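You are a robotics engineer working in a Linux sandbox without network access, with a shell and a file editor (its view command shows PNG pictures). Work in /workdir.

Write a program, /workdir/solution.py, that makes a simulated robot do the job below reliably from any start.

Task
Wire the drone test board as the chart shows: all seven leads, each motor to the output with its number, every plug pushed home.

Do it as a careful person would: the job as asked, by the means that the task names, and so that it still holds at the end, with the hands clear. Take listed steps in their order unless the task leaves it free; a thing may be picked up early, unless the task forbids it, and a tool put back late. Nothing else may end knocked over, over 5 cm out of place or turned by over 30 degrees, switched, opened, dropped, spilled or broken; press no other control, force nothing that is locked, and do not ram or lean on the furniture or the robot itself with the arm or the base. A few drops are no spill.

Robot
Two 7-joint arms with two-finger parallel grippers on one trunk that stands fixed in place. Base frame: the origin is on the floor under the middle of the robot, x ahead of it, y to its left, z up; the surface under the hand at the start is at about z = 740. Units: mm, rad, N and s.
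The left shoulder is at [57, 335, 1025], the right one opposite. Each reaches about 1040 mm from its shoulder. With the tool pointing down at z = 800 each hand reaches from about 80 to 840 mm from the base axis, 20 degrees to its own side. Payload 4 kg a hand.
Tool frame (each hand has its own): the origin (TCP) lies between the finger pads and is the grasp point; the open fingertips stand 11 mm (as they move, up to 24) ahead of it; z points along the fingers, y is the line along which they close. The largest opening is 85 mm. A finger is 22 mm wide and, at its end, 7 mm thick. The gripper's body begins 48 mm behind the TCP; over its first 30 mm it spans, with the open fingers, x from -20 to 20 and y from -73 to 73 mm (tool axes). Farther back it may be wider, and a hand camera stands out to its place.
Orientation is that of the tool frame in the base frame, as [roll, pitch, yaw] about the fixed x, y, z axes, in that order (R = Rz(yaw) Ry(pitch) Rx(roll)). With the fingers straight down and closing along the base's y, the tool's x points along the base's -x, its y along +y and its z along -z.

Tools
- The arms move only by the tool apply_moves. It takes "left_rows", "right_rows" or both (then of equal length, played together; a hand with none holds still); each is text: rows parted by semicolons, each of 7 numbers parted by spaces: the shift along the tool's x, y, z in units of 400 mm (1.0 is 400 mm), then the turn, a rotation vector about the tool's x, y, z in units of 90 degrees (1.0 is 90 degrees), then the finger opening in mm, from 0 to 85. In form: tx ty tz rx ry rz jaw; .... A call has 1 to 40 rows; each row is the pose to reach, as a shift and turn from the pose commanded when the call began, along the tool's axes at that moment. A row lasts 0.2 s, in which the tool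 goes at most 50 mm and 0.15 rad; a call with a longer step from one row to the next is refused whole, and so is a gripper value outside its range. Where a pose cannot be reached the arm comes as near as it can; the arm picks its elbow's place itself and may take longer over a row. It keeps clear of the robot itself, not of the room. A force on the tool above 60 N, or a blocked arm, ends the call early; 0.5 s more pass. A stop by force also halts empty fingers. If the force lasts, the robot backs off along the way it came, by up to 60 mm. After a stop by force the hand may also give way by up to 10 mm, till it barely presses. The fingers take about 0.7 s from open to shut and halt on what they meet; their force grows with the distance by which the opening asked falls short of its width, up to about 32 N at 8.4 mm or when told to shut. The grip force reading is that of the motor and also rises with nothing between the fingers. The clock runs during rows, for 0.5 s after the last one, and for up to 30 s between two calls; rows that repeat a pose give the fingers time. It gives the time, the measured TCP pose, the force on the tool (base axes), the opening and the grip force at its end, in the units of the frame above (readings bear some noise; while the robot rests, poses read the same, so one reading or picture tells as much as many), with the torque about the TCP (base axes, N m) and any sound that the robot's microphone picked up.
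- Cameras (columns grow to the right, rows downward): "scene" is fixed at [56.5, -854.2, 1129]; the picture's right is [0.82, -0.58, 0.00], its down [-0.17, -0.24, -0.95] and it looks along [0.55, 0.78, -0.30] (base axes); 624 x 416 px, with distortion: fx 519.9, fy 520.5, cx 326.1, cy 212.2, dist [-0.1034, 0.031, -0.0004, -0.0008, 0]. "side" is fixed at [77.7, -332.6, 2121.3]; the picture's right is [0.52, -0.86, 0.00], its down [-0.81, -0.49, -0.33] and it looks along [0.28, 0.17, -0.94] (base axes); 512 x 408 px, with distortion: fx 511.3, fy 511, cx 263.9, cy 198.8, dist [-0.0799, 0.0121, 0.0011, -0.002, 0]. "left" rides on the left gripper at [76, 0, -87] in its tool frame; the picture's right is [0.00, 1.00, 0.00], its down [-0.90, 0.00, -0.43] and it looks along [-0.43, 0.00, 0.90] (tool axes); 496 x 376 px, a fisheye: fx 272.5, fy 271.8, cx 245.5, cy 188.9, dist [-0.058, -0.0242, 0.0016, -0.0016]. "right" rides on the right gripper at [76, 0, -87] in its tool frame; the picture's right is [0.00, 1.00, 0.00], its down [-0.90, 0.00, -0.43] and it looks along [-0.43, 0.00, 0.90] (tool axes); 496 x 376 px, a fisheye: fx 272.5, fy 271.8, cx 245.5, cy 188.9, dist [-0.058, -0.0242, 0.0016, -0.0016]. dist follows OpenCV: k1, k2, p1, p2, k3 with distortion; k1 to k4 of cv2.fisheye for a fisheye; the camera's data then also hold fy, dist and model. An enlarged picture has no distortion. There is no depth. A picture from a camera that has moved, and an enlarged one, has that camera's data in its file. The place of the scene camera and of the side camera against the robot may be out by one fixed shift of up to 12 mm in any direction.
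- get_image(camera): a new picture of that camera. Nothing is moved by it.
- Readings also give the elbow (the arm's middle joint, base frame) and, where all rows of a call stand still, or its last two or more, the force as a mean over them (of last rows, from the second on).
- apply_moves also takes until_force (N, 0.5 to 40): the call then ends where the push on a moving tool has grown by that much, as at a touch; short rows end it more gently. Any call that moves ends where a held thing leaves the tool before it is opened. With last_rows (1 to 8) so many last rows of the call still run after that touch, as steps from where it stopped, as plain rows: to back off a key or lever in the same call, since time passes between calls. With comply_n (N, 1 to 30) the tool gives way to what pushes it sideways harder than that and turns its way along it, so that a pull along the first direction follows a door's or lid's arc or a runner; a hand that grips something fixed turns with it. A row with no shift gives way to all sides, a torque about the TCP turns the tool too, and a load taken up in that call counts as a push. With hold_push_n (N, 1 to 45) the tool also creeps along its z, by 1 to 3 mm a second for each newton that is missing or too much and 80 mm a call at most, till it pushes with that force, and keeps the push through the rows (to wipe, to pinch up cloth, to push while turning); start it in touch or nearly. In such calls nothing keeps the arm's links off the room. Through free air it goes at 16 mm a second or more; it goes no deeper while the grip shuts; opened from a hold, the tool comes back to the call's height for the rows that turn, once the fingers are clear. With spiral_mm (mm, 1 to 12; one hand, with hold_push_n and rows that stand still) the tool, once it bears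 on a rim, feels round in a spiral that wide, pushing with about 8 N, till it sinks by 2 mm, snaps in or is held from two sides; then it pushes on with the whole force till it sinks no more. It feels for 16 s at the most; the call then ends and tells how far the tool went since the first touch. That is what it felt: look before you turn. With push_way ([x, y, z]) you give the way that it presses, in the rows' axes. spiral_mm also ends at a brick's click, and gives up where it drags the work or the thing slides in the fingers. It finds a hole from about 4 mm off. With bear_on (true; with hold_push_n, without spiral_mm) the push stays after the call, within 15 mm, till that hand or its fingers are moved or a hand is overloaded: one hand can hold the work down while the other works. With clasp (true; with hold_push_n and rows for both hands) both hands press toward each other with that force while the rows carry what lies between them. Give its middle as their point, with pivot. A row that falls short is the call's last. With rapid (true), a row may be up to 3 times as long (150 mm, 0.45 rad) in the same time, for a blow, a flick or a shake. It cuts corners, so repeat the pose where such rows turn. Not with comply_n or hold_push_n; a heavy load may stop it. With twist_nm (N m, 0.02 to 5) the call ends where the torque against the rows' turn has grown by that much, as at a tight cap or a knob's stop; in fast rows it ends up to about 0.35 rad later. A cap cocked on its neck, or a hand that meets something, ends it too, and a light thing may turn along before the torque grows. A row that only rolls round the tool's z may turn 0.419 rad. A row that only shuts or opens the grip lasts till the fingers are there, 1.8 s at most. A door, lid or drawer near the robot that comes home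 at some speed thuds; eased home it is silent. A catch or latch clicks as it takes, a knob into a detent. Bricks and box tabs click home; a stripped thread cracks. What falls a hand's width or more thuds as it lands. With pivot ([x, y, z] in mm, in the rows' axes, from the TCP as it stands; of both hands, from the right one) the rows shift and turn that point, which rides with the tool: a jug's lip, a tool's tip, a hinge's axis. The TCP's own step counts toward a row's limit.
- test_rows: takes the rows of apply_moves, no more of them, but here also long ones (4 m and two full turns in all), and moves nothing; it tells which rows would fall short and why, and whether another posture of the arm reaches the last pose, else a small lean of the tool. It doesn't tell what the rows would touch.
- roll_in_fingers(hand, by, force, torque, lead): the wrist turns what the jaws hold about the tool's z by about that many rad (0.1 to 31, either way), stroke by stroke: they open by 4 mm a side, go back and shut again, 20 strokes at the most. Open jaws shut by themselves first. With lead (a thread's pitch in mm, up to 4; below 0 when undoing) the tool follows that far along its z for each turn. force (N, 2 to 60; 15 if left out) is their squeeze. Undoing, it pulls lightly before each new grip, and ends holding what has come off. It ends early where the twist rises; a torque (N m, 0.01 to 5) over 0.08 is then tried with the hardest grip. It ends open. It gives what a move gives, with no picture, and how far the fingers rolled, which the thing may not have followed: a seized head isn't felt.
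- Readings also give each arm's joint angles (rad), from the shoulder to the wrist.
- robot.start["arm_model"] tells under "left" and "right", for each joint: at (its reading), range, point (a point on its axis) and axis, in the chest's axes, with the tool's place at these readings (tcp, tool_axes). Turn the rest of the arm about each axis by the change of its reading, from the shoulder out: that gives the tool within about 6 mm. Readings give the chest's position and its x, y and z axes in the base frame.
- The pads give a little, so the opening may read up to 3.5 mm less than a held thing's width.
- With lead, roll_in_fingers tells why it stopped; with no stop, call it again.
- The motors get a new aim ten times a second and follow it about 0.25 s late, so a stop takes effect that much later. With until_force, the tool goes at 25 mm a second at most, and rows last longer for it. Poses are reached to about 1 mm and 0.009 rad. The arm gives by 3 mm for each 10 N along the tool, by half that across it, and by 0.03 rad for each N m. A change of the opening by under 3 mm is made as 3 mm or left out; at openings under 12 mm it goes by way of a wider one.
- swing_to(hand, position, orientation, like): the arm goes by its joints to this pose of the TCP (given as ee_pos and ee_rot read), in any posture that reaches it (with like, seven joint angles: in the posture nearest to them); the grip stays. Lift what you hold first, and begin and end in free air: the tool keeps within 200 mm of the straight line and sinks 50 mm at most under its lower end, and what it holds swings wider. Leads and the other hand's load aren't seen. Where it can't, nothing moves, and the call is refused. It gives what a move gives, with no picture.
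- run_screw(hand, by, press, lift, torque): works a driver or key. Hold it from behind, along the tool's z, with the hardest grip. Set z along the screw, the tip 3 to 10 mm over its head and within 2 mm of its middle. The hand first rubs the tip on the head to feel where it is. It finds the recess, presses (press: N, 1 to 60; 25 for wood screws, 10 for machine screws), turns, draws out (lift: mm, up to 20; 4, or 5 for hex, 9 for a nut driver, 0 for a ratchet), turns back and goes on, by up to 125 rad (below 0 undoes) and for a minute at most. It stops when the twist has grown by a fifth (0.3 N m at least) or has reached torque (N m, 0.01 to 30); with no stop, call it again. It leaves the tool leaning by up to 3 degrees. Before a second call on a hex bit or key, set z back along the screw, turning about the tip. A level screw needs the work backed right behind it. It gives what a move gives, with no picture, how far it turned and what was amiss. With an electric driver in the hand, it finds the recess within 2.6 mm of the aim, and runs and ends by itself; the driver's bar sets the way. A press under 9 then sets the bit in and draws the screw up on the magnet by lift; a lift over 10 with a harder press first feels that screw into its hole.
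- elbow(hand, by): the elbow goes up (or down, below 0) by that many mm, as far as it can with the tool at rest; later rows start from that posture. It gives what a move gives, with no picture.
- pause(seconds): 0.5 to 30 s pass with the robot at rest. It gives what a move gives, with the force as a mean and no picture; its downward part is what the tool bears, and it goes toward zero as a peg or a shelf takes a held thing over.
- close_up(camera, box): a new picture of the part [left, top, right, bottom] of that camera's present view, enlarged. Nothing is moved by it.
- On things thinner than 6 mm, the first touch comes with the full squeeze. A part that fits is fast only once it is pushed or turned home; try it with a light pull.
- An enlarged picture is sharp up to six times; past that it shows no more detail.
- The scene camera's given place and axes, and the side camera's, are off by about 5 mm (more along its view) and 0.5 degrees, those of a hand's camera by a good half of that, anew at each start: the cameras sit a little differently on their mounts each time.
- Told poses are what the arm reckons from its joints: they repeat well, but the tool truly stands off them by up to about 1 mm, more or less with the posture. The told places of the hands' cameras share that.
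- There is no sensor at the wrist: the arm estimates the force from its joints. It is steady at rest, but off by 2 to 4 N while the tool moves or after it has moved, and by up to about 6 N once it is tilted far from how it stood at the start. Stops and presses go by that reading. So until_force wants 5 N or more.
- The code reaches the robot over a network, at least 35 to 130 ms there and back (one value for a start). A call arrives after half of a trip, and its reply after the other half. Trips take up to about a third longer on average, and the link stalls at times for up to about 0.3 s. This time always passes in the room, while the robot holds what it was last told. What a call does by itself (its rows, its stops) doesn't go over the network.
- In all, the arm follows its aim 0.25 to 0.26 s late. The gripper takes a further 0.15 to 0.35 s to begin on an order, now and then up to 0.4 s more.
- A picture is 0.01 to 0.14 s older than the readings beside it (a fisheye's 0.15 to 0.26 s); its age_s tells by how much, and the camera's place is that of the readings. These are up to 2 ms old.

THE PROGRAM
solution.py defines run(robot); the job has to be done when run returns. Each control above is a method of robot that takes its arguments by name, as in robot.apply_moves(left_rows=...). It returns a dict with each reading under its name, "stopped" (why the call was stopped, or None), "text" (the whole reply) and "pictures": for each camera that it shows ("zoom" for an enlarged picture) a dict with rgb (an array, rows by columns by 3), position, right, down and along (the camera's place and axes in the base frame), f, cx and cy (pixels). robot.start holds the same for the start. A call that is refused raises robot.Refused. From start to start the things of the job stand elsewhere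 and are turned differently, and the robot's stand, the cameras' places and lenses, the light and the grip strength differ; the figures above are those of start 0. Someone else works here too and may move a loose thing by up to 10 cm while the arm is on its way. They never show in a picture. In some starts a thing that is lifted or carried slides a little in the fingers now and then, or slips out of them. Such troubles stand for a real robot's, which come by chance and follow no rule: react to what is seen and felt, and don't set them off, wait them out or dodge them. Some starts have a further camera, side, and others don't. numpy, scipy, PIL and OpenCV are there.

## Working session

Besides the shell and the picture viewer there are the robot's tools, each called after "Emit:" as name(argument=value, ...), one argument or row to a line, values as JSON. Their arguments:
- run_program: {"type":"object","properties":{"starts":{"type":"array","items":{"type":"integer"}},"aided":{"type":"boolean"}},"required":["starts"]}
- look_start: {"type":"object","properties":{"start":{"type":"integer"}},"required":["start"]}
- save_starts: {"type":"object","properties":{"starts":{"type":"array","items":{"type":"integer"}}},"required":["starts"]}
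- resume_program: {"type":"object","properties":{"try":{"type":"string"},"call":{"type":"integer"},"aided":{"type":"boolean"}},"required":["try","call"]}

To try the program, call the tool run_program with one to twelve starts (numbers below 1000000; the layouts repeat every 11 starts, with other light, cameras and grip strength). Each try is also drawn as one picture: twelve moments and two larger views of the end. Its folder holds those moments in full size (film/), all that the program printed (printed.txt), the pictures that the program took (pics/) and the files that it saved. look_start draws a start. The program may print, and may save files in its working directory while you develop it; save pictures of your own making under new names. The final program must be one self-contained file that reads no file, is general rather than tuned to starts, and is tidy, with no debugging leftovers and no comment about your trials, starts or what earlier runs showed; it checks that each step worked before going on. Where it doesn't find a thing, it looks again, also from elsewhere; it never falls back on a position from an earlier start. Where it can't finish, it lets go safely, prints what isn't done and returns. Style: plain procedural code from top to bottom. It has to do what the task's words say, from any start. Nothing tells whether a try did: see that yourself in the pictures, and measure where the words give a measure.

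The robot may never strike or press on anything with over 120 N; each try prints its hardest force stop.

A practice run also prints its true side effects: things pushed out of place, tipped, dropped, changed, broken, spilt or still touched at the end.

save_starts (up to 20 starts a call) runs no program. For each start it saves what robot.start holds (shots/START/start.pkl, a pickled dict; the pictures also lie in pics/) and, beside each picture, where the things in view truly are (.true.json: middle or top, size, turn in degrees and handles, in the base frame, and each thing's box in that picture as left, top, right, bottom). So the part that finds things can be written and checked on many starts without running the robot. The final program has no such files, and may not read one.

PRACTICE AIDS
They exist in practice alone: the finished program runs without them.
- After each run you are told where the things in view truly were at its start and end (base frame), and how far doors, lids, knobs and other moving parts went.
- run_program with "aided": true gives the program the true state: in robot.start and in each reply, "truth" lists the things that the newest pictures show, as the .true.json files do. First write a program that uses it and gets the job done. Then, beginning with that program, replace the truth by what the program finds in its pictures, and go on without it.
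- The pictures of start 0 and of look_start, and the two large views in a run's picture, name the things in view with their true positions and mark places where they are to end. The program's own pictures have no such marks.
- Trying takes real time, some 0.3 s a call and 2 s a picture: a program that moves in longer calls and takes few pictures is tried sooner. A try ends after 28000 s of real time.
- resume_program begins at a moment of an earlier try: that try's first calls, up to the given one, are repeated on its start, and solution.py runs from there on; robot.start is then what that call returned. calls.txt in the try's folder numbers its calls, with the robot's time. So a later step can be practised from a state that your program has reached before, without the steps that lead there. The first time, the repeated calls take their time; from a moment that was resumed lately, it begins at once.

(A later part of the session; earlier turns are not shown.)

```bash
cd /workdir; sed -n 1,330p src/e_task.py
```

```text
# ---------------------------------------------------------------- taking a lead up
# A plug is pushed in from the plugging grip: the fingers on its narrow sides, the tool leaning by LEAN
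# from its axis so that the cable passes the gripper and the camera sees the pins. A lying plug can't
# be gripped so; a hanging one can. So one hand lifts the lead and the hands take turns at its hanging end.
# A hand's grip is None, "flat" (as taken from the table), "good" (the plugging grip) or "poor" (slid).

LEAN = 32.0
PLUGGING_GRIP = inverse(frame([0, 0, -19], turn(Y, -LEAN)) @ frame([0, 0, -13]))
FINGER_REACH = 23.0
STRIP_X = 445.0
STANDBY = 140.0


def on_board(rig, point):
    return bool(np.all(abs(carry(inverse(rig.board), point)[:2]) < BOARD_HALF))


def above(rig, hand, place, height):
    """The upright pose over a place at this height above the table, or the nearest that the arm reaches."""
    return within_reach(hand, frame([*place[:2], rig.table + height], DOWN))


def lying_plugs(rig, hand, on_edge):
    """What may be plugs of the wanted kind on the table under a hand's camera, as (merit, place) pairs."""
    view = look(rig, hand)
    poses = [lying(rig.kind, view["pose"][:3, 3] + 80 * X, rig.table, a, on_edge) for a in range(0, 360, 12)]
    found = [(score, middle(plug)) for score, plug in search_plug(view, rig.kind, poses, Z, 300, 0.8, cable=22, count=10)]
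    note(rig, "survey", view, found=[(round(s, 2), *np.round(p[:2]).tolist()) for s, p in found if s > 0.15])
    eye = view["pose"][:3, 3]
    return [(score - 0.25 * ramp(place[0], 560, 700) - 0.1 * sum(np.linalg.norm(place - old) < 20 for old in rig.visited), place)
            for score, place in found if score > 0.2 and not any(
                on_board(rig, place + (eye - place) * height / (eye[2] - rig.table)) for height in (0, 30, 60))]


def finger_room(rig, view, plug, width):
    """How much of the table is free where the fingers go, to the right and to the left of a lying plug."""
    spot = frame([*middle(plug)[:2], rig.table + 3], turn(Z, heading(plug[:3, 2])))
    along, across = np.meshgrid(np.arange(-12, 13.0), np.arange(2, 13.0) + width / 2)
    sides = [project(view, carry(spot, np.dstack([along, side * across, 0 * along]))) for side in (-1, 1)]
    return [np.mean(colour_maps(sample(view["rgb"], pixels), table_tints(view["rgb"]))["table"] > 0.3) for pixels in sides]


def examine_lying(rig, place):
    """Looks at a place from close by with the nearer hand: the plug that lies there and how to grip it, or None."""
    kind, hand = rig.kind, "left" if place[1] > rig.board[1, 3] else "right"
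    rig.visited.append(place)
    rig.jaw[hand] = 35
    move(rig, {hand: [above(rig, hand, place, 225)], OTHER[hand]: [rest_pose(OTHER[hand])]}, settle=0)
    move(rig, {hand: [above(rig, hand, place, 105)]}, settle=2)
    view = look(rig, hand, place, 60)
    fits = []
    for on_edge in (False, True):
        poses = [lying(kind, place, rig.table, a, on_edge) for a in range(0, 360, 10)]
        (score, rough), = search_plug(view, kind, poses, Z, 20, 1.6, cable=16, count=1)
        spread = [4, 1, 4, 5, 10, 5] if on_edge else [1, 4, 4, 10, 5, 5]
        for start in (spun(rough, a) for a in (-6, 0, 6) if score > 0.15):
            plug, share = fit_plug([view], kind, start, start, spread, (3, 2, 1.2, 0.6, 0.4))
            fits.append((share + 0.5 * score - 0.1 * on_edge, on_edge, plug))
    merit, on_edge, plug = max(fits, key=lambda fit: fit[0], default=(0, False, None))
    note(rig, "lying", view, kind, plug, merits=np.array([f[0] for f in fits]), edge=on_edge, band=fits and band_side(view, plug))
    if merit < 0.55 or on_board(rig, middle(plug)):
        return None
    width = PLUGS[kind]["body"][0 if on_edge else 1]
    right, left = finger_room(rig, view, plug, width)
    axes = turn(Z, heading(plug[:3, 2]) - 180) @ DOWN
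    grasp = frame([*middle(plug)[:2], rig.table + FINGER_REACH + (2 if min(right, left) > 0.95 else 5.2)], axes)
    if apart(within_reach(hand, grasp), grasp)[0] > 0:
        return None
    return SimpleNamespace(hand=hand, grasp=grasp, width=width, free_side=axes[:, 1] * (1 if right > left else -1),
                           handy=kind != "red" or on_edge or band_side(view, plug) < 0)


def find_lead(rig):
    """A plug of the wanted kind on the table; of a red lead, if possible, the end whose band suits the hand-over."""
    seen, second_best = [], None
    for hand in HANDS:
        take_posture(rig, hand)
        set_elbow(rig, hand, 78)
    for on_edge in (False, True):
        for x, y in ((505, 310), (440, 140), (600, 340), (450, 470)):
            rig.jaw.update(left=85, right=85)
            move(rig, {hand: [frame([x, SIDE[hand] * y, 965], DOWN)] for hand in HANDS})
            found = [pair for hand in HANDS for pair in lying_plugs(rig, hand, on_edge)]
            for _, place in sorted(found, key=lambda pair: -pair[0]):
                if any(np.linalg.norm(place - other) < 15 for other in seen):
                    continue
                seen.append(place)
                plug = examine_lying(rig, place)
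                if plug and plug.handy:
                    return plug
                second_best = place if plug and second_best is None else second_best
                move(rig, {hand: [above(rig, hand, tool(rig, hand)[:3, 3], 225)] for hand in HANDS}, settle=0)
        plug = second_best is not None and examine_lying(rig, second_best)
        if plug:
            return plug
    rig.stuck += 3
    raise Trouble(f"no {rig.kind} lead is to be seen")


def slide_clear(rig, plug):
    """With shut fingertips on top of it, slides a plug away from what keeps a finger from going down beside it."""
    hand = plug.hand
    move(rig, {hand: [shifted(plug.grasp, 30 * Z)]}, settle=0)
    set_jaw(rig, hand, 0)
    move(rig, {hand: [plug.grasp]}, step=3, until_force=6)
    aside = shifted(tool(rig, hand), 25 * plug.free_side)
    move(rig, {hand: [aside, shifted(aside, 30 * Z)]}, step=8)


def pick_up(rig):
    """Finds a lead on the table and lifts it by one plug."""
    plug = find_lead(rig)
    hand, grasp = plug.hand, plug.grasp
    rig.jaw[hand] = plug.width + 12
    wrist = np.degrees(joints(rig, hand)[6])
    roll = np.degrees(rotvec(tool(rig, hand)[:3, :3].T @ grasp[:3, :3])[2])
    roll = SIDE[hand] * (wrap(wrist + SIDE[hand] * roll) - wrist)
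    halfway = rolled(frame([*grasp[:2, 3], tool(rig, hand)[2, 3] - 20], tool(rig, hand)[:3, :3]), roll)[0]
    move(rig, {hand: [within_reach(hand, halfway), shifted(grasp, 40 * Z), shifted(grasp, 16 * Z)]})
    move(rig, {hand: [grasp]}, step=8, until_force=8)
    if rig.reading["stopped"] and tool(rig, hand)[2, 3] > rig.table + FINGER_REACH + 7.5:
        slide_clear(rig, plug)
        raise Trouble("the fingers had no room beside the plug")
    if not 8 < set_jaw(rig, hand, 0) < PLUGS[rig.kind]["body"][1] + 5:
        raise Trouble("the fingers missed the plug")
    rig.grip[hand] = "flat"
    along_cable = -grasp[:3, 0] * [1, 1, 0]
    move(rig, {hand: [within_reach(hand, shifted(grasp, rise * Z + run * along_cable))
                      for rise, run in ((40, 0), (170, 60), (325, 70))]}, step=35, settle=0)
    bring_round(rig, hand)


def bring_round(rig, hand):
    """Carries a lifted lead round the board's corner, turning its hanging end toward the other hand."""
    corner = [STRIP_X + 5, SIDE[hand] * 390, rig.table + 350]
    if abs(wrap(heading(-tool(rig, hand)[:3, 0]))) > 45:
        move(rig, {hand: [frame(corner, tool(rig, hand)[:3, :3])]}, settle=0)
        unwind(rig, hand)
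    move(rig, {hand: [frame(corner, facing(hand))]}, settle=0)


# ---------------------------------------------------------------- handing it over

def facing(hand):
    """The axes of a hanging plug that this hand can take from its own side."""
    return turn(Z, -SIDE[hand] * 90) @ DOWN


def hanging_place(rig, hand):
    """Where this hand takes the plug that hangs from the other."""
    return np.array([STRIP_X, SIDE[hand] * 30, rig.table + (90 if rig.grip[OTHER[hand]] == "flat" else 170)])


def upturned(hand, tilt):
    """A plugging grip whose plug points upward but for this tilt, counted from the plug that hangs from it."""
    way = turn(Z, -SIDE[hand] * 28) @ X
    axes = turn(np.cross(Z, way), tilt) @ turn(Z, SIDE[hand] * 85)
    return grasp_pose(plug_at(0.9 * tilt * way + (288 - tilt ** 2 / 150) * Z, axes))


def passage(rig, hand):
    """The pose through which a hand turns its plug up or down without straightening its wrist."""
    return shifted(upturned(hand, 85), [STRIP_X, -SIDE[hand] * 30, rig.table + 90])


def showing_pose(rig, hand, twist=0.0):
    """Where a hand holds its plug so that the lead's other plug hangs in front of the board, twisted so far."""
    place = frame(hanging_place(rig, OTHER[hand]), turn(Z, -SIDE[hand] * twist))
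    return place @ (frame([0, SIDE[hand] * 100, 255], facing(hand)) if rig.grip[hand] == "flat" else upturned(hand, 25))


def points_down(rig, hand):
    return tool(rig, hand)[2, 2] < -0.4


def grasp_pose(plug, back=0.0):
    return plug @ inverse(PLUGGING_GRIP) @ frame([0, 0, -back])


def approach(rig, hand, pose):
    """Turns an empty hand round the hanging plug to a pose, in stages, with its elbow set anew before each."""
    start = tool(rig, hand)
    stages = int(apart(start, pose)[1] // 32) + 1
    for stage in range(1, stages + 1):
        if joints(rig, hand)[5] > 0:
            raise Trouble(f"the {hand} wrist has turned over")
        set_elbow(rig, hand, 88)
        move(rig, {hand: [between(start, pose, stage / stages)]}, settle=2 * (stage == stages))


def hanging_spots(rig, view, expected):
    """What may be the hanging plug in a view, as (score, pose) pairs; it is looked for at several distances."""
    way = unit(view["pose"][:3, 3] - middle(expected))
    return [found for nearer in (-20, 20, 60, 100) for found in search_plug(
        view, rig.kind, leaning(shifted(expected, nearer * way), (0, 25, 50), (0, 60, 120)), Z, 105 - nearer / 3, 1.0, 8, 3)]


def watch_hanging(rig, hand, expected):
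    """Waits till the hanging plug has stopped swinging; gives a view of it and the spots where it may be."""
    seconds = 6.0
    for _ in range(6):
        wait(rig, seconds)
        views = []
        for _ in range(3):
            views.append(look(rig, hand, middle(expected), 100))
            time.sleep(0.2)
        spots = hanging_spots(rig, views[0], expected)
        score, rough = max(spots, key=lambda spot: spot[0])
        places = [middle(search_plug(view, rig.kind, [rough], Z, 40, 1.4, cable=8)[0][1]) for view in views]
        swing = np.linalg.norm(np.ptp(places, axis=0))
        note(rig, "hanging", views[0], rig.kind, rough, swing=swing, score=score)
        if swing < 2.5:
            return views[2], spots
        seconds = float(np.clip(3 * np.log(swing / 1.5), 2, 8))
    raise Trouble("the hanging plug does not come to rest")


def locate_hanging(rig, hand, expected):
    """The pose of the hanging plug from views from two sides, and these views."""
    first, spots = watch_hanging(rig, hand, expected)
    approach(rig, hand, grasp_pose(spun(expected, SIDE[hand] * 28), STANDBY))
    second = look(rig, hand, middle(expected), 100)
    matches = []
    for score, plug in hanging_spots(rig, second, expected):
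        for first_score, first_plug in spots:
            place, miss = crossing([first, second], [middle(first_plug), middle(plug)])
            doubt = (miss / 5) ** 2 + sum(np.sum((place - middle(p)) ** 2) for p in (first_plug, plug)) / 70 ** 2
            if place[2] > rig.table + 60 and np.linalg.norm(place - middle(expected)) < 130:
                matches.append((score * first_score * np.exp(-doubt), place))
    merit, place = max(matches, key=lambda match: match[0], default=(0, None))
    note(rig, "wide", second, merit=merit, place=place)
    if merit < 0.005:
        raise Trouble("the hanging plug is not to be seen")
    upright, views = plug_at(place, expected[:3, :3]), [first, look(rig, hand, place, 45)]
    plug, share = plug_in_views(views, rig.kind, upright, (0,))
    if share < 0.75:
        plug, share = plug_in_views(views, rig.kind, upright, (0, 16, 32, 48, 64, 80))
    band = sum(band_side(view, plug) for view in views)
    note(rig, "second", views[1], rig.kind, plug, share=share, band=band)
    if share < 0.5:
        raise Trouble("the hanging plug's pose is not to be made out")
    backwards = band < 0 if rig.kind == "red" else abs(wrap(turned_away(hand, plug) + 5)) > 90
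    return plug @ frame([0, 0, 0], turn(Z, 180 * backwards)), views


def turned_away(hand, plug):
    """By how many degrees a hanging plug is turned from facing a hand toward facing the robot."""
    return SIDE[hand] * wrap(heading(plug[:3, 1]) - heading(facing(hand)[:, 1]))


def plug_in_hand(rig, hand, view):
    """Measures anew how a hand holds its plug, which may have slid between the pads."""
    at = view["told"] @ inverse(rig.seat[hand])
    rough = search_held(view, rig.kind, at @ rig.held[hand])
    plug, share = fit_plug([view], rig.kind, rough, rough, [0.15, 0.7, 1, 0.5, 0.15, 0.3], (1, 0.7, 0.5, 0.4), held=True)
    note(rig, "held", view, rig.kind, plug, share=share, moved=inverse(at @ rig.held[hand]) @ plug, grip=inverse(at @ PLUGGING_GRIP) @ plug)
    rig.held[hand] = inverse(at) @ plug
    slide = (inverse(PLUGGING_GRIP) @ rig.held[hand])[2, 3]
    rig.grip[hand] = "good" if share > 0.25 and -3.5 < slide < 8 else "poor"


def check_held(rig, hand):
    plug_in_hand(rig, hand, look(rig, hand, middle(tool(rig, hand) @ rig.held[hand]), 30))


def straighten(rig, hand, plug):
    """Takes hold of a plug that hangs askew from a bend in its cable, bends the cable back and lets go."""
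    holder, upright = OTHER[hand], turn(Z, -SIDE[hand] * 10) @ facing(hand)
    x, y, z = upright.T @ plug[:3, 2]
    ahead, aside = np.degrees([np.arctan2(-x, z), np.arcsin(y)])
    lean = np.clip(48 + 0.6 * ahead, 25, 65)
    before = upright @ turn(X, -np.clip(0.6 * aside, -25, 25)) @ turn(Y, -lean)
    after = upright @ turn(X, np.clip(0.3 * aside, -15, 15)) @ turn(Y, -np.clip(lean - 1.3 * ahead, 22, 70))
    axis = after @ unit(before.T @ plug[:3, 2] * [1, 0, 1])
    grasp = frame(middle(plug), before) @ frame([0, 0, -13])
    bent_back = frame(carry(plug, [0, 0, -51]) + 37 * axis, after) @ frame([0, 0, -13])
    rig.jaw[hand] = 60
    approach(rig, hand, grasp @ frame([0, 0, -70]))
    set_elbow(rig, hand)
    move(rig, {hand: [grasp]}, step=25)
    if set_jaw(rig, hand, 0) < 2:
        raise Trouble("the fingers missed the hanging plug")
    slack = tool(rig, holder)
    move(rig, {hand: [bent_back], holder: [shifted(slack, 20 * Z)]}, step=10)
    move(rig, {holder: [slack]}, step=10)
    set_jaw(rig, hand, 85)
    move(rig, {hand: [bent_back @ frame([0, 0, -100])]}, settle=0)
    set_elbow(rig, hand)


def take_hanging(rig, hand):
    """This hand takes the plug that hangs from the other hand, in the plugging grip."""
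    holder, twist = OTHER[hand], 0.0
    expected = spun(plug_at(hanging_place(rig, hand), facing(hand)), SIDE[hand] * (0, -28, 20)[rig.stuck % 3])
    rig.jaw[hand] = 85
    for _ in range(6):
        move(rig, {holder: [showing_pose(rig, holder, twist)], hand: [grasp_pose(expected, STANDBY)]}, step=35, ease=5)
        plug, views = locate_hanging(rig, hand, expected)
        away = turned_away(hand, plug)
        ahead, aside = np.degrees(np.arcsin(-plug[2, :2]))
        note(rig, "pose", away=away, ahead=ahead, aside=aside)
        if not -35 < away < 50 and plug[2, 2] < -0.8:
            wanted = twist + np.clip(away, -10, 25) - away
            twist = np.clip(wanted, -45, 70)
            if abs(wanted - twist) > 22:
                rig.stuck += 3
                raise Trouble("the hanging plug faces the wrong way")
        elif -11 < ahead < 22 and abs(aside) < 22:
            break
        else:
            straighten(rig, hand, plug)
    else:
        raise Trouble("the hanging plug does not come to hang straight")
    rig.jaw[hand] = 60
    approach(rig, hand, grasp_pose(plug, 55))
    views.append(look(rig, hand, middle(plug), 34))
    plug, share = fit_plug(views, rig.kind, plug, plug, [2, 2, 2, 2, 2, 6])
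    note(rig, "closer", views[2], rig.kind, plug, share=share)
    if share < 0.42:
        raise Trouble("the hanging plug's pose is not to be made out")
    move(rig, {hand: [grasp_pose(plug, 25), grasp_pose(plug)]}, step=20)
    grip = inverse(tool(rig, hand)) @ plug
    if abs(set_jaw(rig, hand, 0) - PLUGS[rig.kind]["body"][1]) > 1.2:
        raise Trouble("the fingers missed the hanging plug")
    rig.held[hand] = plug_at(middle(grip) * [1, 0, 1], turn(Y, np.degrees(np.arctan2(grip[0, 2], grip[2, 2]))))
    check_held(rig, hand)
    turn_down(rig, holder)
```

```bash
cd /workdir; sed -n 331,640p src/e_task.py
```

```text
def turn_down(rig, hand):
    """If this hand holds its plug upward, turns it down again, while the other hand follows with the other plug."""
    if not points_down(rig, hand):
        other = OTHER[hand]
        goal = side_by_side(rig, other)[0]
        move(rig, {hand: [shifted(showing_pose(rig, hand), -20 * Z)], other: [shifted(between(tool(rig, other), goal, 0.5), 20 * Z)]},
             settle=0)
        set_elbow(rig, hand, 85)
        move(rig, {hand: [passage(rig, hand), side_by_side(rig, hand)[0]], other: [goal, goal]}, settle=0)


def let_hang(rig, hand):
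    """This hand lets its plug go, low down, while the other hand takes over holding the lead up."""
    holder = OTHER[hand]
    set_elbow(rig, holder, 95)
    midway = passage(rig, holder)
    low = frame([STRIP_X + 5, SIDE[hand] * 135, rig.table + 225], facing(hand))
    move(rig, {holder: [shifted(between(tool(rig, holder), midway, 0.5), 20 * X), midway, showing_pose(rig, holder)],
               hand: [shifted(low, [0, SIDE[hand] * 35, 0]), shifted(low, [0, SIDE[hand] * 35, -30]), low]})
    set_jaw(rig, hand, 60)
    rig.grip[hand] = None
    move(rig, {hand: [shifted(low, [0, SIDE[hand] * 50, 40])]}, settle=0)


def put_down(rig, hand):
    """Lays the lead that hangs from this hand out beside the board, trailing it away from the table's edge."""
    if not points_down(rig, hand):
        move(rig, {hand: [showing_pose(rig, hand), passage(rig, hand), in_front(rig, hand)]}, step=30, settle=0)
    lane = frame([450, rig.board[1, 3] + SIDE[hand] * 370, rig.table], turn(Z, SIDE[hand] * 10))
    path = [within_reach(hand, lane @ frame([run, 0, height], turn(Z, 180) @ DOWN))
            for run, height in ((100, 340), (110, 280), (190, 230), (250, 140), (270, 45))]
    corner = frame([STRIP_X + 40, SIDE[hand] * 300, rig.table + 345], facing(hand))
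    move(rig, {hand: [corner, between(corner, path[0], 0.5), path[0]]}, step=25, ease=5)
    wait(rig, 8)
    with suppress(Trouble):
        move(rig, {hand: path[1:]}, step=20)
    withdraw(rig, hand)


# ---------------------------------------------------------------- plugging in

def over(rig, hand, socket, height):
    """The tool's pose that holds its plug straight over a socket, the tip that high above it."""
    return shifted(socket, (PLUGS[rig.kind]["nose"] + height) * Z) @ inverse(rig.held[hand])


def side_by_side(rig, hand):
    """The poses through which a hand goes from the hand-over till it stands beside the other, plug down."""
    return [grasp_pose(frame([x, SIDE[hand] * 88, rig.table + z], turn(Z, -SIDE[hand] * degrees) @ DOWN))
            for x, z, degrees in ((460, 170, 90), (475, 200, 45), (510, 210, 0))]


def press(rig, hand, socket):
    """Pushes the held plug straight into a socket, step by step, and eases off; tells whether it snapped home."""
    def tip():
        return carry(tool(rig, hand) @ rig.held[hand], [0, 0, PLUGS[rig.kind]["nose"]])

    def go(goal):
        play(rig, {hand: aim}, {hand: [between(aim, goal, 0.5), goal]})
        return tool(rig, hand) if rig.reading["stopped"] else goal

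    move(rig, {hand: [over(rig, hand, socket, 1.5)]}, step=5)
    aim, idle, felt = tool(rig, hand), force(rig, hand), False
    note(rig, "above", tip=tip() - socket[:3, 3])
    shift = (socket[:3, 3] - tip()) * [0.5, 0.5, 1] - 8 * Z
    snaps = rig.sounds.count("snap")
    for _ in range(18):
        tilt = rotvec(socket[:3, :3] @ (tool(rig, hand) @ rig.held[hand])[:3, :3].T)
        lever = carry(aim @ rig.held[hand], [0, 0, PLUGS[rig.kind]["nose"]])
        aim = go(frame(lever + shift, Rotation.from_rotvec(0.6 * np.clip(tilt, -0.03, 0.03)).as_matrix()) @ frame(-lever) @ aim)
        push = force(rig, hand) - idle
        note(rig, "push", tip=tip() - socket[:3, 3], force=push, tilt=np.degrees(tilt))
        if rig.sounds.count("snap") > snaps or push[2] > 38 or rig.reading["stopped"]:
            break
        if push[2] > 9 and tip()[2] > socket[2, 3] - 3.2 and not felt:
            play(rig, {hand: aim}, {hand: [aim] * 3}, hold_push_n=12, spiral_mm=4,
                 push_way=[float(v) for v in aim[:3, :3].T @ -Z])
            aim, felt, push = tool(rig, hand), True, force(rig, hand) - idle
            note(rig, "spiral", tip=tip() - socket[:3, 3], force=push)
        shift = 0.2 * push * [1, 1, 0] - 4.5 * Z
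    go(tool(rig, hand))
    note(rig, "eased", tip=tip() - socket[:3, 3], force=force(rig, hand) - idle, grip=rig.reading[hand + "_finger_force"])
    return rig.sounds.count("snap") > snaps


def push_in(rig, hand, name):
    """Pushes the plug that this hand holds over a socket home, lets it go and draws back."""
    set_elbow(rig, hand, 80)
    for lean in (0, 4, -4):
        socket = socket_pose(rig.board, name)
        move(rig, {hand: [over(rig, hand, socket, 12)]}, step=25, settle=2)
        view = look(rig, hand, socket[:3, 3] + 25 * Z, 40)
        plug_in_hand(rig, hand, view)
        if rig.grip[hand] != "good":
            raise Trouble("the plug has slid in the fingers")
        seen, share = board_in_view(view, rig.board, [name], np.array([0.6, 1, 0.7, 0.1, 0.1, 0.3]), (1.5, 1, 0.6, 0.4))
        note(rig, "socket", view, name, seen, share=share, off=socket_pose(seen, name)[:3, 3] - socket[:3, 3])
        if share > 0.6:
            socket = socket_pose(seen, name)
        if press(rig, hand, socket @ frame([0, 0, 0], turn(Y, lean))):
            break
    else:
        move(rig, {hand: [over(rig, hand, socket_pose(rig.board, name), 12)]}, step=10)
        rig.grip[hand] = "poor"
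        raise Trouble(f"the plug did not snap into {name}")
    rig.seated.add(name)
    rig.grip[hand] = None
    set_jaw(rig, hand, PLUGS[rig.kind]["body"][1] + 14)
    at = tool(rig, hand)
    move(rig, {hand: [at @ frame([0, 0, -45]), shifted(at @ frame([0, 0, -130]), 50 * Z)]}, settle=0)
    move(rig, {hand: [rest_pose(hand)]}, settle=0)
    note(rig, "seated " + name)


def plug_first(rig, pair):
    """Both hands carry the lead to the board; one waits at the side while the other plugs its end in."""
    move(rig, {hand: side_by_side(rig, hand) for hand in HANDS})
    for hand in HANDS:
        check_held(rig, hand)
        if rig.grip[hand] != "good":
            raise Trouble("a plug has slid in the fingers")
    inner, outer = sorted(pair, key=lambda name: (abs(SOCKETS[name][2]), -SOCKETS[name][1]))
    waiter = "left" if SOCKETS[outer][2] >= 0 else "right"
    hand = OTHER[waiter]
    socket = socket_pose(rig.board, inner)
    aside = shifted(socket, [-25, SIDE[waiter] * 170, 0])
    move(rig, {hand: [over(rig, hand, socket, 150), over(rig, hand, socket, 45)],
               waiter: [over(rig, waiter, aside, 150), over(rig, waiter, aside, 60)]}, settle=0)
    push_in(rig, hand, inner)


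def plug_second(rig, hand, name):
    move(rig, {hand: [over(rig, hand, socket_pose(rig.board, name), 45)]}, settle=0)
    push_in(rig, hand, name)


def unplug(rig, name):
    """Pulls a seated plug out in the plugging grip, so that the lead's other end can be taken up again."""
    hand = "left" if SOCKETS[name][2] >= 0 else "right"
    socket = socket_pose(rig.board, name)
    rig.held[hand] = PLUGGING_GRIP
    rig.jaw[hand] = PLUGS[rig.kind]["body"][1] + 14
    move(rig, {hand: [shifted(grasp_pose(socket, 130), 50 * Z)]}, settle=0)
    set_elbow(rig, hand, 80)
    move(rig, {hand: [grasp_pose(socket, 45), grasp_pose(socket, 15)]}, step=25)
    move(rig, {hand: [grasp_pose(socket)]}, step=8, until_force=12)
    rig.held[hand] = inverse(tool(rig, hand)) @ socket
    if abs(set_jaw(rig, hand, 0) - PLUGS[rig.kind]["body"][1]) > 1.5:
        if opening(rig, hand) < 2:
            rig.seated.discard(name)
        raise Trouble(f"the fingers missed the plug in {name}")
    rig.grip[hand] = "good"
    rig.seated.discard(name)
    move(rig, {hand: [over(rig, hand, socket, 40)]}, step=5)
    check_held(rig, hand)
    raise_lead(rig, hand)


def in_front(rig, hand):
    """Where a plugging grip holds a lead up in front of the board, plug down."""
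    return grasp_pose(frame([STRIP_X + 20, SIDE[hand] * 40, rig.table + 330], facing(hand)))


def raise_lead(rig, hand):
    """Lifts the lead that hangs from a plugging grip clear of the board, brings it to the front and turns the plug up."""
    at = tool(rig, hand)
    if points_down(rig, hand):
        set_elbow(rig, hand, 90)
        move(rig, {hand: [within_reach(hand, shifted(at, (rig.table + 400 - at[2, 3]) * Z)), in_front(rig, hand)]}, step=25, settle=0)
        set_elbow(rig, hand, 95)
    move(rig, {hand: [passage(rig, hand)] * (at[2, 2] < 0.4) + [showing_pose(rig, hand)]}, step=25, settle=0)


# ---------------------------------------------------------------- the job

def holders(rig):
    """The hands that still hold something; a grip whose opening has changed counts as poor."""
    for hand in HANDS:
        if rig.grip[hand] and opening(rig, hand) < 2:
            rig.grip[hand] = None
        elif rig.grip[hand] == "good" and abs(opening(rig, hand) - PLUGS[rig.kind]["body"][1]) > 1.5:
            rig.grip[hand] = "poor"
    return [hand for hand in HANDS if rig.grip[hand]]


def regroup(rig, pair):
    """After a mishap, brings the hands to where the next step can begin; if stuck, puts the lead down."""
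    wait(rig, 1)
    holding = holders(rig)
    for hand in HANDS:
        if hand not in holding:
            withdraw(rig, hand)
    if len(holding) == 2:
        for hand in HANDS:
            turn_down(rig, hand)
        if tool(rig, holding[0])[0, 3] > 490 and tool(rig, holding[1])[0, 3] > 490:
            move(rig, {hand: [shifted(tool(rig, hand), (rig.table + 230 - tool(rig, hand)[2, 3]) * Z),
                              *side_by_side(rig, hand)[::-1]] for hand in HANDS}, step=30)
        if rig.stuck >= 3:
            let_hang(rig, min(holding, key=lambda hand: rig.grip[hand] == "good"))
            regroup(rig, pair)
    elif holding and rig.seated & set(pair):
        hand, = holding
        move(rig, {hand: [shifted(tool(rig, hand), 30 * Z)]}, step=10)
        if rig.stuck >= 2 or rig.grip[hand] != "good":
            withdraw(rig, hand)
    elif holding:
        hand, = holding
        at = tool(rig, hand)
        if apart(at, showing_pose(rig, hand))[0] > 150 and rig.grip[hand] == "flat":
            move(rig, {hand: [within_reach(hand, shifted(at, (rig.table + 350 - at[2, 3]) * Z))]}, step=25, settle=0)
            bring_round(rig, hand)
        elif rig.grip[hand] != "flat":
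            raise_lead(rig, hand)
        if rig.stuck >= 3:
            put_down(rig, hand)
            rig.stuck = 0


def next_step(rig, pair):
    """Does what comes next for a lead, by what the hands hold and what is plugged in."""
    holding = holders(rig)
    free = [name for name in pair if name not in rig.seated]
    unfit = [hand for hand in holding if rig.grip[hand] != "good"]
    if len(free) == 1 and unfit:
        raise Trouble("the plug has slid in the fingers")
    if len(free) == 1 and holding:
        plug_second(rig, holding[0], free[0])
    elif len(free) == 1:
        unplug(rig, next(name for name in pair if name in rig.seated))
    elif not holding:
        pick_up(rig)
    elif len(holding) == 1:
        take_hanging(rig, OTHER[holding[0]])
    elif unfit:
        let_hang(rig, min(unfit, key=lambda hand: rig.grip[hand] != "flat"))
    else:
        plug_first(rig, pair)


def wire_lead(rig, pair):
    """Works at one connection till both plugs are home, or till too much has gone wrong."""
    rig.kind, rig.stuck, rig.visited = SOCKETS[pair[0]][0], 0, []
    mishaps, troubled = 0, False
    while mishaps < 14 and rig.stuck < 8 and not rig.seated >= set(pair):
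        state = None
        try:
            if troubled:
                regroup(rig, pair)
            troubled, state = False, (holders(rig), len(rig.seated))
            next_step(rig, pair)
            rig.stuck = 0
        except Trouble as trouble:
            print(f"{pair[0]} to {pair[1]}: {str(trouble).split(';')[0]}")
            note(rig, "TROUBLE " + str(trouble), grip=rig.grip, stuck=rig.stuck)
            mishaps, troubled = mishaps + 1, True
            rig.stuck = rig.stuck + 1 if state in (None, (holders(rig), len(rig.seated))) else 0
    if troubled:
        let_go(rig, pair)


def let_go(rig, pair):
    """Puts down whatever the hands hold and takes them clear."""
    rig.stuck = 3
    for _ in range(2):
        try:
            return regroup(rig, pair)
        except Trouble as trouble:
            print(f"while letting go: {trouble}")
    for hand in HANDS:
        rig.grip[hand] = None
        set_jaw(rig, hand, 60)


def start_up(robot):
    rig = SimpleNamespace(robot=robot, reading=robot.start, sounds="", seated=set(), board=None, table=740.0,
                          jaw=dict.fromkeys(HANDS, 85), grip=dict.fromkeys(HANDS), held=dict.fromkeys(HANDS),
                          mount=dict.fromkeys(HANDS, np.eye(4)), lens={}, seat={})
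    for hand in HANDS:
        rig.lens[hand] = look(rig, hand)
        rig.seat[hand] = inverse(tool(rig, hand)) @ rig.lens[hand]["told"]
    return rig


def run(robot):
    rig = start_up(robot)
    for _ in range(3):
        try:
            for hand in HANDS:
                take_posture(rig, hand)
            measure_board(rig)
            break
        except Trouble as trouble:
            print(trouble)
    for pair in CHART * 2 if rig.board is not None else []:
        wire_lead(rig, pair)
    missing = [f"{a} to {b}" for a, b in CHART if not rig.seated >= {a, b}]
    print("Not done: " + ", ".join(missing) if missing else "All seven leads are plugged in.")
```

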